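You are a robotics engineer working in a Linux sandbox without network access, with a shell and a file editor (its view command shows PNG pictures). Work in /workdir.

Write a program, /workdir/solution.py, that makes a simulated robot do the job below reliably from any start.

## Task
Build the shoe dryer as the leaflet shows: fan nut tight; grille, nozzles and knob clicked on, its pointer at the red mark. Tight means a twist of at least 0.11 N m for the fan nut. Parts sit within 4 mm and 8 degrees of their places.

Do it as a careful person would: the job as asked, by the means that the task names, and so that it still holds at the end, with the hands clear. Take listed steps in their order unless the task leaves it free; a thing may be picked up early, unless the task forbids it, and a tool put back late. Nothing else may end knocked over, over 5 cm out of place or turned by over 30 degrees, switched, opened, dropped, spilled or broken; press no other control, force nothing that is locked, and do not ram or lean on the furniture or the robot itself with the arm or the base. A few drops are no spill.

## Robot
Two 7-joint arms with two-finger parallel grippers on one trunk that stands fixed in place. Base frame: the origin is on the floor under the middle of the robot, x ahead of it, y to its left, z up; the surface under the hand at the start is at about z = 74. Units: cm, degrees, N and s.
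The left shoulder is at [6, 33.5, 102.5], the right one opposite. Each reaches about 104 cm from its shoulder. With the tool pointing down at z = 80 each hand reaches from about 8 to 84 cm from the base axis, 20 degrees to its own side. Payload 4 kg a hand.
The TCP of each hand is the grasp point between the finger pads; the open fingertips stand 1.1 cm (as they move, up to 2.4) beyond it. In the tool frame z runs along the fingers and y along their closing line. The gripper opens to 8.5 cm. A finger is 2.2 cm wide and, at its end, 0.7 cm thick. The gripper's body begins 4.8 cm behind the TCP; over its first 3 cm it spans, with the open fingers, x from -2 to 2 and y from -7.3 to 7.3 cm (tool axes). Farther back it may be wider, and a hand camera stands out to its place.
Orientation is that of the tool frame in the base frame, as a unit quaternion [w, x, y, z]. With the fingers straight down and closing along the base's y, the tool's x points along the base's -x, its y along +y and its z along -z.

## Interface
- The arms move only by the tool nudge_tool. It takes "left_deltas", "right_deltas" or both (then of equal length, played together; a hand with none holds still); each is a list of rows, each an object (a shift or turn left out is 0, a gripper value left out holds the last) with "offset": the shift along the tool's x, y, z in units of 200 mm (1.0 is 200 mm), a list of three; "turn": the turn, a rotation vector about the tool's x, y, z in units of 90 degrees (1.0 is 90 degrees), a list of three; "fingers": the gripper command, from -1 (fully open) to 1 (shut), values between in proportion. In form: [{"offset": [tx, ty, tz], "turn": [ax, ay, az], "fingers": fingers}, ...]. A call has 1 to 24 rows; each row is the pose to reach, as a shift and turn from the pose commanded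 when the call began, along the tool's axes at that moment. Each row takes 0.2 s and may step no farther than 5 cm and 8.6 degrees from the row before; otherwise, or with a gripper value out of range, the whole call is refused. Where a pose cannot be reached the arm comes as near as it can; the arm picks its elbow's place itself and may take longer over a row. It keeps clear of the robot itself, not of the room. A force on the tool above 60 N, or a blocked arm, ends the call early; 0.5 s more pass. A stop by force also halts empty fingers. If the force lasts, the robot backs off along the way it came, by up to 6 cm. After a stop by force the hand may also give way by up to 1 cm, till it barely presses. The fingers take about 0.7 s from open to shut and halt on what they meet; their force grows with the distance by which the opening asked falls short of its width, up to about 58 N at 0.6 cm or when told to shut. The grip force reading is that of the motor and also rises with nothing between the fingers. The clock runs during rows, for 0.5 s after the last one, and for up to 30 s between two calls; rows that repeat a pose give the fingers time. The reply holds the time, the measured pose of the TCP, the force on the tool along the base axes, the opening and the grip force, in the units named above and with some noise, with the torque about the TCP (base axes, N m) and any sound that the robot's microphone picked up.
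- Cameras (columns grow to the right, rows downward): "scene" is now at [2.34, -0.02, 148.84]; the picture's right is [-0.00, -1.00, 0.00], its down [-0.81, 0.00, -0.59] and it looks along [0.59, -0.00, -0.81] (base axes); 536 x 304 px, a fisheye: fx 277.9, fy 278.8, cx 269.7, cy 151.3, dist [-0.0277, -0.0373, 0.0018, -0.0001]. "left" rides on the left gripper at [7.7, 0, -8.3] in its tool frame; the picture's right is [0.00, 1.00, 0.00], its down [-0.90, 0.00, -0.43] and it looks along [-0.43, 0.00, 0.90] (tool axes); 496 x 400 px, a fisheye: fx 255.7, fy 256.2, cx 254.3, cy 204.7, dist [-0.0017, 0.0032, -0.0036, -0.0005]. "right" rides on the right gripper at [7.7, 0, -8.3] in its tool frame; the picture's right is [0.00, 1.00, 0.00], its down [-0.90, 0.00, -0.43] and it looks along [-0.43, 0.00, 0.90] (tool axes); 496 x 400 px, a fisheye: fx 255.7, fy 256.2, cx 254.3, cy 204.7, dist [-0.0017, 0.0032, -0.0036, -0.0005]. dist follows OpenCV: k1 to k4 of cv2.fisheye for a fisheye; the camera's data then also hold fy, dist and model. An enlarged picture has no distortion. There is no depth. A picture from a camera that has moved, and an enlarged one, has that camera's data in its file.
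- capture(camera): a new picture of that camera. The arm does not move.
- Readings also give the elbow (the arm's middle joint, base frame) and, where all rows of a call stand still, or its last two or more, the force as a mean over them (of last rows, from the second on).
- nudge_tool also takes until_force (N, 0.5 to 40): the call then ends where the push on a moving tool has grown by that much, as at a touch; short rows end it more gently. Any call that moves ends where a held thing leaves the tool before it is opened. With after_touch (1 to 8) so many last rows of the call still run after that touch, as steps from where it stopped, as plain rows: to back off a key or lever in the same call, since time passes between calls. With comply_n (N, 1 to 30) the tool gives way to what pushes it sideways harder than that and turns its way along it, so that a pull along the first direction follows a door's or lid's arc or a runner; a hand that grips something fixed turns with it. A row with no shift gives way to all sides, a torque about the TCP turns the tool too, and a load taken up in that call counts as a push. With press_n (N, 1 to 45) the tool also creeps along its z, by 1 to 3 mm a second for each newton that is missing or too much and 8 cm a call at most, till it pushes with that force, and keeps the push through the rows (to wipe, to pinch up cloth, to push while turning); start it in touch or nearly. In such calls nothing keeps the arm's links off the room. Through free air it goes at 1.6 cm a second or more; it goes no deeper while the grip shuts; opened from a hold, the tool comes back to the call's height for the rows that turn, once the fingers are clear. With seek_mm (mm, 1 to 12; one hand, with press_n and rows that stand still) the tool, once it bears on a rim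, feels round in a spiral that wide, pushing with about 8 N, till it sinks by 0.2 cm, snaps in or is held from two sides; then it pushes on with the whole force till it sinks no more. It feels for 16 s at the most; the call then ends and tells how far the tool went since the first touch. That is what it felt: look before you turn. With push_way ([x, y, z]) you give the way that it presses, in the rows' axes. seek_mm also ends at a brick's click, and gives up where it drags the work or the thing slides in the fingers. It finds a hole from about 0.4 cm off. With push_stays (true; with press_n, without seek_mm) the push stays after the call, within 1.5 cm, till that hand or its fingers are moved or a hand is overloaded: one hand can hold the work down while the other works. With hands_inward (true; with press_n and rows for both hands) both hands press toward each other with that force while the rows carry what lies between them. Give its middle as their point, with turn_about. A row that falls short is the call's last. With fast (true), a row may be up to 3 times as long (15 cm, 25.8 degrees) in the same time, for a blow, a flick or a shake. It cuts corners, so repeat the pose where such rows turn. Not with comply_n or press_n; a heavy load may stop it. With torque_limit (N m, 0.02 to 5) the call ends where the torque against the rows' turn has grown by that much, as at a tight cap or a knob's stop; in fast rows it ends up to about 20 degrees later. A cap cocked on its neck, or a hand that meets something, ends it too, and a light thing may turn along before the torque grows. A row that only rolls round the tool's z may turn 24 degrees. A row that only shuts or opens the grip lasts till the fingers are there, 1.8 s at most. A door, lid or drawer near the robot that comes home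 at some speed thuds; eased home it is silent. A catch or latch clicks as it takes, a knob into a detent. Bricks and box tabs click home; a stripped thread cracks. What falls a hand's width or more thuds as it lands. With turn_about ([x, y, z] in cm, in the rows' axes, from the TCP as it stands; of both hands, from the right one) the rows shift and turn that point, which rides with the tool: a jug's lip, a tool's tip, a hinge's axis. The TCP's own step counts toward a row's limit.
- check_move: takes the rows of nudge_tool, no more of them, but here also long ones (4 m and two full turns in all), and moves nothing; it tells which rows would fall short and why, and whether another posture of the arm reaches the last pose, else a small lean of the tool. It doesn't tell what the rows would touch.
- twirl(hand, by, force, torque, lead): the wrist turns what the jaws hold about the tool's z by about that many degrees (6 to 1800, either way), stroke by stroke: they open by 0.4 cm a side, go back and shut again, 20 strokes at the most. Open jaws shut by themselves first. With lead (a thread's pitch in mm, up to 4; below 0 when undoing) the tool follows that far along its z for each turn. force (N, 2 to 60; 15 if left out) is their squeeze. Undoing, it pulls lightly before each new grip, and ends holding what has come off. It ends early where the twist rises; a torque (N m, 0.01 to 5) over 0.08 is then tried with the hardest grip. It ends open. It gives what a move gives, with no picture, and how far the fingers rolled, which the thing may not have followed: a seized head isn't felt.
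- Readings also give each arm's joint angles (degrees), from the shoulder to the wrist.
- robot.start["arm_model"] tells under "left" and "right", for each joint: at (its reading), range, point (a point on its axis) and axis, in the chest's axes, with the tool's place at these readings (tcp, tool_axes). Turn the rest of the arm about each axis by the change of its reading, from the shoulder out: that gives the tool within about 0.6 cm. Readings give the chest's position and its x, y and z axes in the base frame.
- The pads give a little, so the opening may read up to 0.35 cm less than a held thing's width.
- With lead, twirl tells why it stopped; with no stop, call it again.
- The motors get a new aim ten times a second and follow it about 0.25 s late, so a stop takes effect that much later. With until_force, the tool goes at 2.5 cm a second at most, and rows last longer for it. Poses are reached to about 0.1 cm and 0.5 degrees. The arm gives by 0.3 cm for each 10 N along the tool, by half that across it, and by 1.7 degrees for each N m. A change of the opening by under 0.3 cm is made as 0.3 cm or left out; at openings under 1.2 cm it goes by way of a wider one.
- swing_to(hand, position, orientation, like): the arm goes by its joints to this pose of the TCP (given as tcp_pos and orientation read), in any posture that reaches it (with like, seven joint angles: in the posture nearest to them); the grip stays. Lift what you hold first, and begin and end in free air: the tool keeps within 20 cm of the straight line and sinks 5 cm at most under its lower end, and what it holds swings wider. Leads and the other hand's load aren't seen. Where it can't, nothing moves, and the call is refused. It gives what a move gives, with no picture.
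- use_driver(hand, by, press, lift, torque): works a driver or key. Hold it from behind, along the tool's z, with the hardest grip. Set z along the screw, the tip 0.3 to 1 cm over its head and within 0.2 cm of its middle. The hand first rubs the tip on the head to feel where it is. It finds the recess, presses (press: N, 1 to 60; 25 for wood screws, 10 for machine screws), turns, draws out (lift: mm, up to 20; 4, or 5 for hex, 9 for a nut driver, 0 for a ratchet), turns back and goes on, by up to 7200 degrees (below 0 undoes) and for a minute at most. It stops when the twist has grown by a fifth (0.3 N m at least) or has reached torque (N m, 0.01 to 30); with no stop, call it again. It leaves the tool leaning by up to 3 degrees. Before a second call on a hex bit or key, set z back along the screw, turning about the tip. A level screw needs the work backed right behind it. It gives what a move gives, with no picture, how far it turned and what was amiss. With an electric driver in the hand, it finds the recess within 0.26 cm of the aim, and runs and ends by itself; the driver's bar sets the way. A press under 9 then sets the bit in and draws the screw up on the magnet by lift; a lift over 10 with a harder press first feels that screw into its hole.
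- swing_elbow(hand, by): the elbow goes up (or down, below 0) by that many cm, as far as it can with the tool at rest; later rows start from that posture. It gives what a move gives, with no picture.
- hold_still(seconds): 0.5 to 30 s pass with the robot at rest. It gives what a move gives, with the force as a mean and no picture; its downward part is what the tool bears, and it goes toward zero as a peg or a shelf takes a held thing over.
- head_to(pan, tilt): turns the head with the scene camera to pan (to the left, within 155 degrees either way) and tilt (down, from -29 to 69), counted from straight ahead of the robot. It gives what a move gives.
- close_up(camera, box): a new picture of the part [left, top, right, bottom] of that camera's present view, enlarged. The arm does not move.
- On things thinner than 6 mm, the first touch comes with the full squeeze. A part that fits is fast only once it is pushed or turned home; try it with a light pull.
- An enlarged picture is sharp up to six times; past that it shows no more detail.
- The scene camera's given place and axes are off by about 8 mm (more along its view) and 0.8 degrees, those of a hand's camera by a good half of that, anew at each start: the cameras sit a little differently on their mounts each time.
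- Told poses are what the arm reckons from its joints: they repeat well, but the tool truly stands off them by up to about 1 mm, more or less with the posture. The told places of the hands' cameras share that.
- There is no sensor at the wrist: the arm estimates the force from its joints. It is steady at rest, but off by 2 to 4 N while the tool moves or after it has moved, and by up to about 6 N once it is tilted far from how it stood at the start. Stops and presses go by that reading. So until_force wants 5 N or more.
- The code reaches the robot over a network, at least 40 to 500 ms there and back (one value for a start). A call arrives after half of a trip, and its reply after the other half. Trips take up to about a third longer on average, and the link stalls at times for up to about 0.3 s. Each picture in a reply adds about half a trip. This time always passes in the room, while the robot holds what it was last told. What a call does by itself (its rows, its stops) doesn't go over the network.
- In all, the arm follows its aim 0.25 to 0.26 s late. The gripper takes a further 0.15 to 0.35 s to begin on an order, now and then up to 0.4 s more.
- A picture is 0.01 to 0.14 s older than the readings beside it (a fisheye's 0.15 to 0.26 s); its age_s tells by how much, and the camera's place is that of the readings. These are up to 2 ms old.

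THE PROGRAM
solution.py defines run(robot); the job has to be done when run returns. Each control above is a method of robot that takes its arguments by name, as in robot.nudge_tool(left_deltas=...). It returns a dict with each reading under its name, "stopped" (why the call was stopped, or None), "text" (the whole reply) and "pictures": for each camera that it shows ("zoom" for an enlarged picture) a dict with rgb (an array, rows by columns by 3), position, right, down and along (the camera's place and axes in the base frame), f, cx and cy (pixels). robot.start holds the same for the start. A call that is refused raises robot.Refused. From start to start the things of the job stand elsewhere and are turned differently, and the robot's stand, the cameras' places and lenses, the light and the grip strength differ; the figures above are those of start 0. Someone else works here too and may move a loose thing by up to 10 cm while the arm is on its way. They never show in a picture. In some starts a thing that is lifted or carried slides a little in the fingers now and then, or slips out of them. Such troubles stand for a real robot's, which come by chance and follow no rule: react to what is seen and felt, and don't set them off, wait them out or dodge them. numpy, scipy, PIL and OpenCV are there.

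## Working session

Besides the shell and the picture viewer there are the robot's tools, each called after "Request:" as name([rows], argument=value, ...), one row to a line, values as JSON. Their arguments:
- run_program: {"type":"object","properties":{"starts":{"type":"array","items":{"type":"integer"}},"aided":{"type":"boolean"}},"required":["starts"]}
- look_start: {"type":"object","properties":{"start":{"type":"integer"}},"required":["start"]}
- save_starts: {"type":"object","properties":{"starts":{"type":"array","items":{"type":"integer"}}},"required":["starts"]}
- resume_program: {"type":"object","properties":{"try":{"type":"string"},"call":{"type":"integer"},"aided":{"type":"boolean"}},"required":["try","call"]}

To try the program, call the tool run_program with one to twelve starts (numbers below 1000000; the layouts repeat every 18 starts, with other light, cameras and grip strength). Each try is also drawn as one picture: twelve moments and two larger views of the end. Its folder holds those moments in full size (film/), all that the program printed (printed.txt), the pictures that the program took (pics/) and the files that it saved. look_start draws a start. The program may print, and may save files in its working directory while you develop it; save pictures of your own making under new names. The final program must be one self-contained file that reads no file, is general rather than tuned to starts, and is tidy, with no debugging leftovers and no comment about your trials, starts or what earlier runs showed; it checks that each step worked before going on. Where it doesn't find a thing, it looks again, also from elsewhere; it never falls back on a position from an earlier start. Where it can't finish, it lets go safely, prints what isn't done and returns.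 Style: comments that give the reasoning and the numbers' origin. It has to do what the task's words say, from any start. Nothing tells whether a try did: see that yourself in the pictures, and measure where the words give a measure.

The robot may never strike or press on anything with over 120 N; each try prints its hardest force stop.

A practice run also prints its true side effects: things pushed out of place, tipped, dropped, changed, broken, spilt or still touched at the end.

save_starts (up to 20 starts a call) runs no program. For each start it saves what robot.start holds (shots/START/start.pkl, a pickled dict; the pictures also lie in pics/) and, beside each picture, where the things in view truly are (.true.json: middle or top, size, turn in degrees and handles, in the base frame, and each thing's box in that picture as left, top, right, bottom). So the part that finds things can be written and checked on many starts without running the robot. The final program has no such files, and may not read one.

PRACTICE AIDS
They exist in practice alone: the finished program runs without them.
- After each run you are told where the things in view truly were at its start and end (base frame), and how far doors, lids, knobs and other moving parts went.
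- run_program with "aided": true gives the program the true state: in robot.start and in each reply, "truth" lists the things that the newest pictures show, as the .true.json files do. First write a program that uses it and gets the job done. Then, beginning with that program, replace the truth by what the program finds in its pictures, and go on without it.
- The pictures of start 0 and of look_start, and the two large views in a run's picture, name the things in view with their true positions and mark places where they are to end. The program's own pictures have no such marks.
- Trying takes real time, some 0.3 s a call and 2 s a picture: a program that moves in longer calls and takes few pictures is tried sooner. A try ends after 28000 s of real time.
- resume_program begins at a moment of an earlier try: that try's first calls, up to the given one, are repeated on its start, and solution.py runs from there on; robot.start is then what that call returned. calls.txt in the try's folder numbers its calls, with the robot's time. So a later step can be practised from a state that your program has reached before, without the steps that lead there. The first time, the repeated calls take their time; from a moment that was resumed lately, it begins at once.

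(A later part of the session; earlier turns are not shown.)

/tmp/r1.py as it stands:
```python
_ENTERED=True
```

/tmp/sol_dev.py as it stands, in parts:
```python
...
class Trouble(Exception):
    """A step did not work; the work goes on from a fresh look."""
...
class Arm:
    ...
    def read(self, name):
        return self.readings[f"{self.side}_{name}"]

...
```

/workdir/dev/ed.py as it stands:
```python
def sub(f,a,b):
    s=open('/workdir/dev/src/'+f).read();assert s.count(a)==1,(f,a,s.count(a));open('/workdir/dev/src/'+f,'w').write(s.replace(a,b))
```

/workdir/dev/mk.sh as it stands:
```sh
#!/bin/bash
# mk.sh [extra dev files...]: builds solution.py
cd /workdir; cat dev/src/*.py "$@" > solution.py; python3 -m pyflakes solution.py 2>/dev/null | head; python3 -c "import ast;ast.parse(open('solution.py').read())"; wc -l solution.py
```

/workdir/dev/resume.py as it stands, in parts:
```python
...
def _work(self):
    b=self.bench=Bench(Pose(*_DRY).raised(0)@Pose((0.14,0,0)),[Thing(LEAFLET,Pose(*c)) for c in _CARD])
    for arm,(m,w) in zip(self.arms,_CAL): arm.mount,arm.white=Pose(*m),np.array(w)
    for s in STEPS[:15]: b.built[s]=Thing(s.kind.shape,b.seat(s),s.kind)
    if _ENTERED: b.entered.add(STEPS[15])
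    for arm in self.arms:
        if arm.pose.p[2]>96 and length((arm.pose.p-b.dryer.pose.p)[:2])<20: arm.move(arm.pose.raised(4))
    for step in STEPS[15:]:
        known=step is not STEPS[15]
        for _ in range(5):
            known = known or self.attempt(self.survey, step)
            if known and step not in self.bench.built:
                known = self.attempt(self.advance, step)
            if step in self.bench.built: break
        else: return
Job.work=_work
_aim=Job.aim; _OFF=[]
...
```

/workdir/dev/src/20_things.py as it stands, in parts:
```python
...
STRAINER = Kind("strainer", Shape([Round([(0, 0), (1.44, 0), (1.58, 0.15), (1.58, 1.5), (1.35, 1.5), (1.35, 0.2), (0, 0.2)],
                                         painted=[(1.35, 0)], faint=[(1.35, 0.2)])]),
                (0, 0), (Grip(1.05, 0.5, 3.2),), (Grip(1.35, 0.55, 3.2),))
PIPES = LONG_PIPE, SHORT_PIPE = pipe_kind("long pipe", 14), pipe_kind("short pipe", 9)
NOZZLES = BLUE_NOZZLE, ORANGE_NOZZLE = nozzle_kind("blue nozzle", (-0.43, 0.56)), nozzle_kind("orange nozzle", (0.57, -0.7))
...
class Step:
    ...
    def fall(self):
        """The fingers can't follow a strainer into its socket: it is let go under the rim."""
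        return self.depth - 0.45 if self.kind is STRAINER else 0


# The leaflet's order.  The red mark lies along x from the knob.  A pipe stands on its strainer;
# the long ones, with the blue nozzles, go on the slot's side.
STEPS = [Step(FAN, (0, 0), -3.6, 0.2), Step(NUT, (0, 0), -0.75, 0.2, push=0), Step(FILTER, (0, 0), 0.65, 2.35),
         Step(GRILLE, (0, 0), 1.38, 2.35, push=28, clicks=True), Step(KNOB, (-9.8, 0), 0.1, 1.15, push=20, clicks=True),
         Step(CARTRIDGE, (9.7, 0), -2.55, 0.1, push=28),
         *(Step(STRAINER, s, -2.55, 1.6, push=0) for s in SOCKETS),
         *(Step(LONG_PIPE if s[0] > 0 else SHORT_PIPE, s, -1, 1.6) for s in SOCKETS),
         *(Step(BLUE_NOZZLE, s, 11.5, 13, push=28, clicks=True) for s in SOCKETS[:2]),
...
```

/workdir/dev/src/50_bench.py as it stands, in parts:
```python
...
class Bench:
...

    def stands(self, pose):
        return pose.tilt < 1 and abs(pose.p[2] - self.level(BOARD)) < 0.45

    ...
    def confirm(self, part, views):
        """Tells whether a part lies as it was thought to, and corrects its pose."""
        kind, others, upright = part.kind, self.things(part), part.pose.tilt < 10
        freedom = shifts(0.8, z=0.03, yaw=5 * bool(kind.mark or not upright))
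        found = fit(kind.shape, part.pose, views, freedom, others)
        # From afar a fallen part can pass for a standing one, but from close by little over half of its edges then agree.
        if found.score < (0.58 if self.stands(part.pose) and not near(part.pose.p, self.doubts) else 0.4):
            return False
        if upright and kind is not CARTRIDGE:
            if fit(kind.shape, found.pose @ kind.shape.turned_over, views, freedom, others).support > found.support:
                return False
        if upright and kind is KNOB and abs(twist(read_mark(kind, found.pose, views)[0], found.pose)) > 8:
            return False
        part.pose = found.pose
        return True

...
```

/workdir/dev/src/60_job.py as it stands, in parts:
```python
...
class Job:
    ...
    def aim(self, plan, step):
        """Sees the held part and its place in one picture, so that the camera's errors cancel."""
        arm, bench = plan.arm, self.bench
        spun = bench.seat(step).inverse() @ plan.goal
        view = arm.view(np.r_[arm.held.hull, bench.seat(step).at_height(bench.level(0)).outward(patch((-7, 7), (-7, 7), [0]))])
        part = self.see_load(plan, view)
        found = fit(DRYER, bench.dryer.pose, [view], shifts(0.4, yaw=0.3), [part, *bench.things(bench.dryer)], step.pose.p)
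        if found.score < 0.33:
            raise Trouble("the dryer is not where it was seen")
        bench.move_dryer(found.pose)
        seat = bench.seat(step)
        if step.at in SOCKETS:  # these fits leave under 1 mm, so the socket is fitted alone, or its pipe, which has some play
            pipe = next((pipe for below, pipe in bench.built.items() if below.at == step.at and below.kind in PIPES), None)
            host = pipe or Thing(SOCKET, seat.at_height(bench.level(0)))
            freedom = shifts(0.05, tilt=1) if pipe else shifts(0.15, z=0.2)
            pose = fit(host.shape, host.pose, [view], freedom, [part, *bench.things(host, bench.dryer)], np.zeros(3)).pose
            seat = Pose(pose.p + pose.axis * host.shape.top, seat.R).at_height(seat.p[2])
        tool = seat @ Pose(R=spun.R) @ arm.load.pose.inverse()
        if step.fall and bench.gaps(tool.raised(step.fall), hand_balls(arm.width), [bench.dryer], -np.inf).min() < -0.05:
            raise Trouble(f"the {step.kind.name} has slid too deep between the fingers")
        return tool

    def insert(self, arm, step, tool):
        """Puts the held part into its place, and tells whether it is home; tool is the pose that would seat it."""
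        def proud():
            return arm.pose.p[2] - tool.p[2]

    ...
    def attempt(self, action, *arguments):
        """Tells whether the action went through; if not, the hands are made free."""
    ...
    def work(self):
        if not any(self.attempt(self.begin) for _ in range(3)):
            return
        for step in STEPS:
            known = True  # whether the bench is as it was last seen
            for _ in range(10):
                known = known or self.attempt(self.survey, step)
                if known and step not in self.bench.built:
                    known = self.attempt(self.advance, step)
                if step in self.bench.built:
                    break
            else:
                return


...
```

```bash
cd /workdir; python3 - <<'E'
import sys; sys.path.insert(0,'dev')
from ed import sub
sub('20_things.py','''        return self.depth - 0.45 if self.kind is STRAINER else 0
''','''        return self.depth - 0.45 if self.kind is STRAINER else 0

    @property
    def pipe(self):
        """For a nozzle, the step of the pipe that takes it."""
        return next((s for s in STEPS if self.kind in NOZZLES and s.kind in PIPES and s.at == self.at), None)
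''')
sub('60_job.py','''            pipe = next((pipe for below, pipe in bench.built.items() if below.at == step.at and below.kind in PIPES), None)
''','''            pipe = bench.built.get(step.pipe)
''')
sub('60_job.py','''            return False
        if step.push and proud() > step.depth - 0.25:''','''            return False
        if step.pipe and not (reply["stopped"] or clicked):  # the catch would have been felt or heard
            del self.bench.built[step.pipe]
            raise Trouble(f"the {step.pipe.kind.name} is no longer in its socket")
        if step.push and proud() > step.depth - 0.25:''')
sub('60_job.py','''        for step in STEPS:
            known = True  # whether the bench is as it was last seen
            for _ in range(10):
                known = known or self.attempt(self.survey, step)
                if known and step not in self.bench.built:
                    known = self.attempt(self.advance, step)
                if step in self.bench.built:
                    break
            else:
                return
''','''        known, tries = True, Counter()  # whether the bench is as it was last seen; how often each step was begun
        while (step := self.bench.due()) and tries[step] < 10:
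            tries[step] += 1
            known = known or self.attempt(self.survey, step)
            if known and step not in self.bench.built:
                known = self.attempt(self.advance, step)
''')
sub('50_bench.py','''    def stands(self, pose):''','''    def due(self):
        """The first step that is not done, or None."""
        return next((step for step in STEPS if step not in self.built), None)

    def stands(self, pose):''')
s=open('dev/resume.py').read()
a=s.index("    for step in STEPS[15:]:"); b=s.index("Job.work=_work")
s=s[:a]+'''    known,tries=False,Counter()
    while (step := self.bench.due()) and tries[step] < 6:
        tries[step] += 1
        known = known or self.attempt(self.survey, step)
        if known and step not in self.bench.built:
            known = self.attempt(self.advance, step)
'''+s[b:]
open('dev/resume.py','w').write(s)
E
dev/mk.sh dev/hooks.py dev/resume.py /tmp/r1.py
```

```text
1946 solution.py
```

Request:
resume_program(try="039_start2034", call=378, aided=true)

```text
start 2034: the program ran to its end; ended at 1405 s after 240 calls; force stops 0; side effects: none; picture: runs/041_start2034/film.png
truly, at the start (base frame, cm): fan wheel middle [65.2, -33.7, 76.3], turned -180.0 degrees; dust filter middle [54.5, -31.0, 75.9], turned -90.0 degrees; scent cartridge middle [41.8, -28.1, 77.4], turned 73.0 degrees; lint strainer middle [47.5, 14.0, 75.6], turned -90.0 degrees; long air pipe middle [67.5, 35.0, 81.9], turned -90.0 degrees; lint strainer middle [47.5, 21.0, 75.6], turned -90.0 degrees; long air pipe middle [67.5, 21.0, 81.9], turned -90.0 degrees; lint strainer middle [47.5, 28.0, 75.6], turned -90.0 degrees; short air pipe middle [67.5, 14.0, 79.4], turned -90.0 degrees; lint strainer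 middle [47.5, 35.0, 75.6], turned -90.0 degrees; short air pipe middle [67.5, 28.0, 79.4], turned -90.0 degrees; fan nut middle [37.8, -40.0, 75.5], turned -140.0 degrees; fan grille middle [64.5, -46.7, 76.7], turned -111.0 degrees; timer knob middle [46.8, -44.6, 75.9], turned 7.0 degrees; blue shoe nozzle middle [57.0, 14.0, 78.0], turned -90.0 degrees; blue shoe nozzle middle [57.0, 29.0, 78.0], turned -90.0 degrees
truly, at the end (base frame, cm): dust filter middle [59.1, -7.0, 82.1], turned -63.0 degrees; scent cartridge middle [68.8, -7.0, 80.4], turned 90.0 degrees; long air pipe middle [67.6, 3.9, 86.4], turned 147.0 degrees; long air pipe middle [67.6, -17.8, 86.4], turned -150.0 degrees; short air pipe middle [50.6, 3.8, 83.9], turned -75.0 degrees; short air pipe middle [50.6, -17.7, 83.9], turned -136.0 degrees; fan grille middle [59.1, -7.0, 83.6], turned -67.0 degrees; timer knob middle [49.3, -7.0, 81.5], turned -90.0 degrees; blue shoe nozzle middle [67.6, -17.8, 95.0], turned -135.0 degrees; blue shoe nozzle middle [67.6, 3.9, 95.0], turned 113.0 degrees; orange shoe nozzle middle [50.6, 3.8, 90.0], turned -120.0 degrees; orange shoe nozzle middle [50.6, -17.7, 90.0], turned -60.0 degrees
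Trouble: the long pipe is no longer in its socket.
The shoe dryer is built.
```

```bash
cd /workdir; cp dev/final_d.py solution.py; grep -v "  fit " runs/041_start2034/log.txt | cut -c1-190 | head -60; dev/mk.sh dev/hooks.py dev/resume.py /tmp/r2.py; cat /tmp/r2.py
```

```text
[23 929s]  try_place
[26 940s]   inspect None
[29 946s]     nudge_tool {'until_force': 9} z 101.11 F [0.3, 0.9, 2.0] stopped in row 9 (left hand): the force on the tool changed by as much as was asked; the commanded pose now li
[30 948s]   pressed proud 0.38
[31 948s]   inspect None
[31 948s]  examine blue nozzle [67.6, 3.8, 95.4] tilt 0
[38 963s]  examined [68.5, 3.3, 95.7] score 0.79 tilt 20 err[-0.01, -0.04, -0.01] truetilt 20
[38 963s] survey: missing [] dryer [59.12, -7.0, 80.43] -0.04 odd [('blue nozzle', [68.5, 3.3, 95.7], 20, 'err[-0.01, -0.04, -0.01] truetilt 20')]
[38 963s] == step 15 blue nozzle
[38 963s]  plan right tilt 28 merit -2.8 from [67.6, 3.8, 92.8] ptilt 20 to [46.6, 30.0, 74.9]
[45 986s]   gripped 5.05
[45 986s]  set_down at [46.6, 30.0, 74.9] tilt 0
[51 997s]     nudge_tool {'until_force': 6} z 79.74 F [2.0, 0.5, -0.6] stopped in row 7 (right hand): the force on the tool changed by as much as was asked; the commanded pose now l
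[52 998s]     nudge_tool {'until_force': 6} z 79.74 F [1.3, 0.7, 0.5] stopped in row 3 (right hand): the force on the tool changed by as much as was asked; the commanded pose now l
[54 1002s]  examine blue nozzle [46.6, 30.0, 78.4] tilt 0
[63 1020s]  examined [46.8, 29.5, 78.1] score 0.70 tilt 1 err[0.04, -0.07, 0.09] truetilt 0
[63 1020s] == step 15 blue nozzle
[63 1020s]  plan left tilt 19 merit 0.1 from [46.9, 29.5, 74.9] ptilt 1 to [67.6, 3.8, 91.9]
[70 1041s]   gripped 5.05
[75 1052s] TROUBLE Trouble the long pipe is no longer in its socket ['advance', 'install', 'insert']
[75 1052s]  set_down at [46.8, 29.6, 75.0] tilt 1
[80 1062s]     nudge_tool {'until_force': 6} z 79.48 F [1.1, 3.0, 2.6] stopped in row 8 (left hand): the force on the tool changed by as much as was asked; the commanded pose now li
[102 1098s]  try_place
[105 1110s]   inspect None
[109 1120s]   pressed proud -0.89
[110 1120s]   inspect None
[117 1136s]  examine long pipe [56.6, 12.0, 76.7] tilt 88
[123 1161s]  examined [56.5, 12.0, 76.7] score 0.85 tilt 88 err[-0.07, -0.05, -0.03] truetilt 88
[123 1161s]  examine blue nozzle [46.2, 30.2, 76.9] tilt 83
[130 1185s]  examined [46.9, 29.5, 78.1] score 0.70 tilt 1 err[-0.01, -0.09, 0.11] truetilt 0
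[130 1185s] survey: missing [] dryer [59.1, -7.03, 80.43] 0.02 odd [('long pipe', [56.5, 12.0, 76.7], 88, 'err[-0.07, -0.05, -0.03] truetilt 88')]
[130 1185s] survey: missing [] dryer [59.1, -7.03, 80.43] 0.02 odd [('long pipe', [56.5, 12.0, 76.7], 88, 'err[-0.07, -0.05, -0.03] truetilt 88')]
[130 1185s] == step 11 long pipe
[130 1185s]  plan right tilt 45 merit -4.0 from [63.0, 9.4, 76.5] ptilt 88 to [40.1, -24.0, 74.9]
[132 1196s]  swing left [24.0, 23.5, 76.2, 93.1, -23.2, 81.4, 34.5]
[138 1212s]   gripped 3.19
[138 1212s]  set_down at [40.1, -24.0, 74.9] tilt 0
[144 1224s]     nudge_tool {'until_force': 6} z 85.56 F [2.0, -2.8, -0.8] stopped in row 7 (right hand): the force on the tool changed by as much as was asked; the commanded pose now l
[146 1228s]  examine long pipe [40.1, -24.0, 81.9] tilt 0
[153 1243s]  examined [40.1, -24.1, 82.0] score 0.78 tilt 0 err[-0.08, -0.03, 0.06] truetilt 0
[153 1243s] == step 11 long pipe
[153 1243s]  plan left tilt 19 merit 1.1 from [40.1, -24.1, 74.9] ptilt 0 to [67.6, 3.8, 79.4]
[160 1270s]   gripped 3.19
[170 1287s]   leaned gap -0.09 click False lastF [-2.2, 0.8, 15.3]
[170 1287s]   inserted gap -0.09 xy [0.08, -0.08] home True
[173 1291s]   inspect proud -0.02
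[173 1291s] == step 15 blue nozzle
[173 1291s]  plan left tilt 19 merit 0.2 from [46.9, 29.5, 74.9] ptilt 1 to [67.6, 3.7, 91.9]
[179 1304s]   gripped 5.05
[184 1315s]     nudge_tool {'until_force': 9} z 97.18 F [-0.6, 1.5, 0.1] stopped in row 7 (left hand): the force on the tool changed by as much as was asked; the commanded pose now li
[192 1324s]     nudge_tool {} z 96.49 F [-2.0, 1.7, 19.4] heard: snap
[193 1325s]   leaned gap 0.15 click True lastF [-2.0, 1.7, 19.4]
[193 1325s]   inserted gap 0.15 xy [-0.0, 0.07] home True
[196 1329s]   inspect proud 0.12
[196 1329s] == step 16 orange nozzle
[196 1329s]  plan left tilt 10 merit 0.9 from [57.0, 21.4, 74.9] ptilt 0 to [50.6, -17.8, 86.9]
[202 1341s]   gripped 4.93
[208 1353s]     nudge_tool {'until_force': 9} z 91.85 F [0.2, 1.5, -0.4] stopped in row 8 (left hand): the force on the tool changed by as much as was asked; the commanded pose now li
[213 1359s]     nudge_tool {} z 91.3 F [-2.0, 3.3, 11.6] heard: snap
[214 1360s]   leaned gap 0.25 click True lastF [-2.0, 3.3, 11.6]
1947 solution.py
_ENTERED=False
_OFF+=[np.array([0.6,0.5,0])]
```

Request:
resume_program(try="039_start2034", call=345, aided=true)

```text
start 2034: the program ran to its end; ended at 1203 s after 169 calls; force stops 0; side effects: none; picture: runs/042_start2034/film.png
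truly, at the start (base frame, cm): fan wheel middle [65.2, -33.7, 76.3], turned -180.0 degrees; dust filter middle [54.5, -31.0, 75.9], turned -90.0 degrees; scent cartridge middle [41.8, -28.1, 77.4], turned 73.0 degrees; lint strainer middle [47.5, 14.0, 75.6], turned -90.0 degrees; long air pipe middle [67.5, 35.0, 81.9], turned -90.0 degrees; lint strainer middle [47.5, 21.0, 75.6], turned -90.0 degrees; long air pipe middle [67.5, 21.0, 81.9], turned -90.0 degrees; lint strainer middle [47.5, 28.0, 75.6], turned -90.0 degrees; short air pipe middle [67.5, 14.0, 79.4], turned -90.0 degrees; lint strainer middle [47.5, 35.0, 75.6], turned -90.0 degrees; short air pipe middle [67.5, 28.0, 79.4], turned -90.0 degrees; fan nut middle [37.8, -40.0, 75.5], turned -140.0 degrees; fan grille middle [64.5, -46.7, 76.7], turned -111.0 degrees; timer knob middle [46.8, -44.6, 75.9], turned 7.0 degrees; blue shoe nozzle middle [57.0, 14.0, 78.0], turned -90.0 degrees; blue shoe nozzle middle [57.0, 29.0, 78.0], turned -90.0 degrees
truly, at the end (base frame, cm): dust filter middle [59.1, -7.0, 82.1], turned -63.0 degrees; scent cartridge middle [68.8, -7.0, 80.4], turned 90.0 degrees; long air pipe middle [67.6, 3.9, 86.4], turned -120.0 degrees; long air pipe middle [67.6, -17.8, 86.4], turned -150.0 degrees; short air pipe middle [50.6, 3.9, 83.9], turned -75.0 degrees; short air pipe middle [50.6, -17.7, 83.9], turned -136.0 degrees; fan grille middle [59.1, -7.0, 83.6], turned -66.0 degrees; timer knob middle [49.3, -7.0, 81.5], turned -90.0 degrees; blue shoe nozzle middle [67.6, -17.8, 95.0], turned -135.0 degrees; blue shoe nozzle middle [67.6, 3.9, 95.0], turned -30.0 degrees; orange shoe nozzle middle [50.6, 3.9, 90.0], turned -120.0 degrees; orange shoe nozzle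 middle [50.6, -17.7, 90.0], turned -60.0 degrees
Trouble: the blue nozzle does not find its way in.
The shoe dryer is built.
```

```bash
cd /workdir; grep -E "seek_mm|TROUBLE|see_load|inserted|set_down" runs/042_start2034/log.txt | cut -c1-260; dev/mk.sh; cp solution.py dev/final_e.py; diff dev/final_d.py dev/final_e.py; awk 'length>135' solution.py | wc -l; md5sum solution.py
```

```text
[34 889s]   fit see_load blue nozzle score 0.65 shown 0.98 n 161 moved [-0.02, -0.02, 0.0] [0.2, 0.3, 0.0] err[0.01, -0.02, 0.11] truetilt 0
[37 911s] TROUBLE Trouble the blue nozzle does not find its way in ['advance', 'install', 'insert']
[37 911s]  set_down at [56.9, 29.0, 75.0] tilt 0
[40 917s]   fit see_load blue nozzle score 0.73 shown 0.98 n 252 moved [-0.01, 0.02, -0.02] [0.6, 0.2, -0.0] err[-0.04, 0.03, 0.1] truetilt 1
[111 1110s]   fit see_load blue nozzle score 0.68 shown 1.00 n 164 moved [-0.03, -0.05, -0.02] [0.1, 0.2, 0.0] err[-0.02, -0.01, 0.17] truetilt 1
[122 1124s]   inserted gap 0.18 xy [0.17, 0.06] home True
[135 1148s]   fit see_load orange nozzle score 0.71 shown 0.98 n 176 moved [-0.0, -0.1, 0.15] [-0.6, -0.6, -0.0] 
[143 1159s]   inserted gap 0.23 xy [0.1, -0.1] home True
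[155 1182s]   fit see_load orange nozzle score 0.75 shown 0.99 n 155 moved [0.06, -0.1, 0.2] [-0.5, -0.8, 0.0] 
[165 1196s]   inserted gap 0.24 xy [0.06, -0.06] home True
1839 solution.py
346c346
< BLUE_NOZZLE, ORANGE_NOZZLE = nozzle_kind("blue nozzle", (-0.43, 0.56)), nozzle_kind("orange nozzle", (0.57, -0.7))
---
> NOZZLES = BLUE_NOZZLE, ORANGE_NOZZLE = nozzle_kind("blue nozzle", (-0.43, 0.56)), nozzle_kind("orange nozzle", (0.57, -0.7))
390a391,395
>     @property
>     def pipe(self):
>         """For a nozzle, the step of the pipe that takes it."""
>         return next((s for s in STEPS if self.kind in NOZZLES and s.kind in PIPES and s.at == self.at), None)
> 
1007a1013,1016
>     def due(self):
>         """The first step that is not done, or None."""
>         return next((step for step in STEPS if step not in self.built), None)
> 
1029,1030c1038,1040
<         for thing in (self.dryer, *self.built.values()):
<             thing.pose = shift @ thing.pose
---
>         for part in self.built.values():
>             part.pose = shift @ part.pose
>         self.dryer.pose = pose  # not by way of the shift, which would triple the rounding errors each time
1034c1044
<     def find_dryer(self, views, hiding=()):
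---
>     def find_dryer(self, views):
1037,1038c1047,1048
<             others = [*self.built.values(), *hiding]
<             return fit(DRYER, pose, views, shifts(0.4, yaw=1.5), others)
---
>             self.move_dryer(pose)  # with the fitted parts, which hide some of it
>             return fit(DRYER, pose, views, shifts(0.4, yaw=1.5), self.built.values())
1040c1050,1051
<         found = refined(self.dryer.pose)
---
>         last = self.dryer.pose
>         found = refined(last)
1042,1044c1053,1054
<             turns = spin(np.arange(-30, 31, 2)) @ self.dryer.pose.R
<             self.move_dryer(search(DRYER, views, grid(self.dryer.pose.p, 12, 0.6), turns, 0.6)[0].pose)
<             found = refined(self.dryer.pose)
---
>             rough = search(DRYER, views, grid(last.p, 12, 0.6), spin(np.arange(-30, 31, 2)) @ last.R, 0.6)[0]
>             found = max(found, refined(rough.pose), key=lambda f: f.score)
1045a1056
>             self.move_dryer(last)
1282a1294,1298
>     def in_the_way(self, step):
>         """The loose parts that lie in or on the step's place."""
>         arriving = Thing(step.kind.shape, self.seat(step).raised(step.depth))
>         return [part for part in self.loose if arriving.overlaps(part) or part.overlaps(arriving)]
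> 
1284,1287c1300,1301
<         """Plans that bring a part to its place, if no other loose part lies in the way there."""
<         seat = self.seat(step).raised(step.fall)
<         arriving = Thing(part.shape, self.seat(step).raised(step.depth))
<         if any(arriving.overlaps(other) or other.overlaps(arriving) for other in self.loose if other is not part):
---
>         """Plans that bring a part to its place, if nothing else lies there; a cocked nozzle is first levelled on the board."""
>         if any(other is not part or other.kind in NOZZLES for other in self.in_the_way(step)):
1288a1303
>         seat = self.seat(step).raised(step.fall)
1560c1575,1576
<         freedom = np.r_[freedom, [np.r_[0, 0, 0, 6 * tool.R[:, 1]]]]
---
>         tipping = 2 if kind in NOZZLES else 6  # a ball's outline fits almost any tilt
>         freedom = np.r_[freedom, [np.r_[0, 0, 0, tipping * tool.R[:, 1]]]]
1601c1617
<             pipe = next((pipe for below, pipe in bench.built.items() if below.at == step.at and below.kind in PIPES), None)
---
>             pipe = bench.built.get(step.pipe)
1621a1638,1640
>         if step.pipe and not (reply["stopped"] or clicked):  # the catch would have been felt or heard
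>             del self.bench.built[step.pipe]
>             raise Trouble(f"the {step.pipe.kind.name} is no longer in its socket")
1623c1642,1645
<             clicked |= heard_click(arm.nudge([{}] * 2, press_n=10, seek_mm=4, push_way=list(-arm.pose.R[2])))
---
>             reply = arm.nudge([{}] * 2, press_n=10, seek_mm=4, push_way=list(-arm.pose.R[2]))
>             clicked |= heard_click(reply)
>             if not clicked and "it sank and" not in reply["text"]:  # a push would only cock it on the rim
>                 raise Trouble(f"the {step.kind.name} does not find its way in")
1709a1732,1735
>         if proud < -0.5 or not part and step.kind is STRAINER:  # neither felt nor seen
>             return
>         there = part or Thing(step.kind.shape, bench.seat(step).raised(proud), step.kind)
>         bench.loose = [other for other in bench.loose if not other.overlaps(there)]
1712,1714c1738,1743
<         elif part and proud > -0.5:
<             bench.loose = [other for other in bench.loose if not other.overlaps(part)] + [part]
<             part.pose = self.examine(part).pose  # it is to be lifted out and fitted anew
---
>             return
>         bench.loose.append(there)  # it is to be lifted out and fitted anew
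>         found = self.examine(there)
>         there.pose = found.pose
>         if not part and found.score < 0.58:
>             bench.loose.remove(there)
1748a1778
>         parts = bench.in_the_way(step) or parts
1792,1801c1822,1827
<         for step in STEPS:
<             known = True  # whether the bench is as it was last seen
<             for _ in range(10):
<                 known = known or self.attempt(self.survey, step)
<                 if known and step not in self.bench.built:
<                     known = self.attempt(self.advance, step)
<                 if step in self.bench.built:
<                     break
<             else:
<                 return
---
>         known, tries = True, Counter()  # whether the bench is as it was last seen; how often each step was begun
>         while (step := self.bench.due()) and tries[step] < 10:
>             tries[step] += 1
>             known = known or self.attempt(self.survey, step)
>             if known and step not in self.bench.built:
>                 known = self.attempt(self.advance, step)
0
dbe795284d211fc804fbad34cae8d81f  solution.py
```

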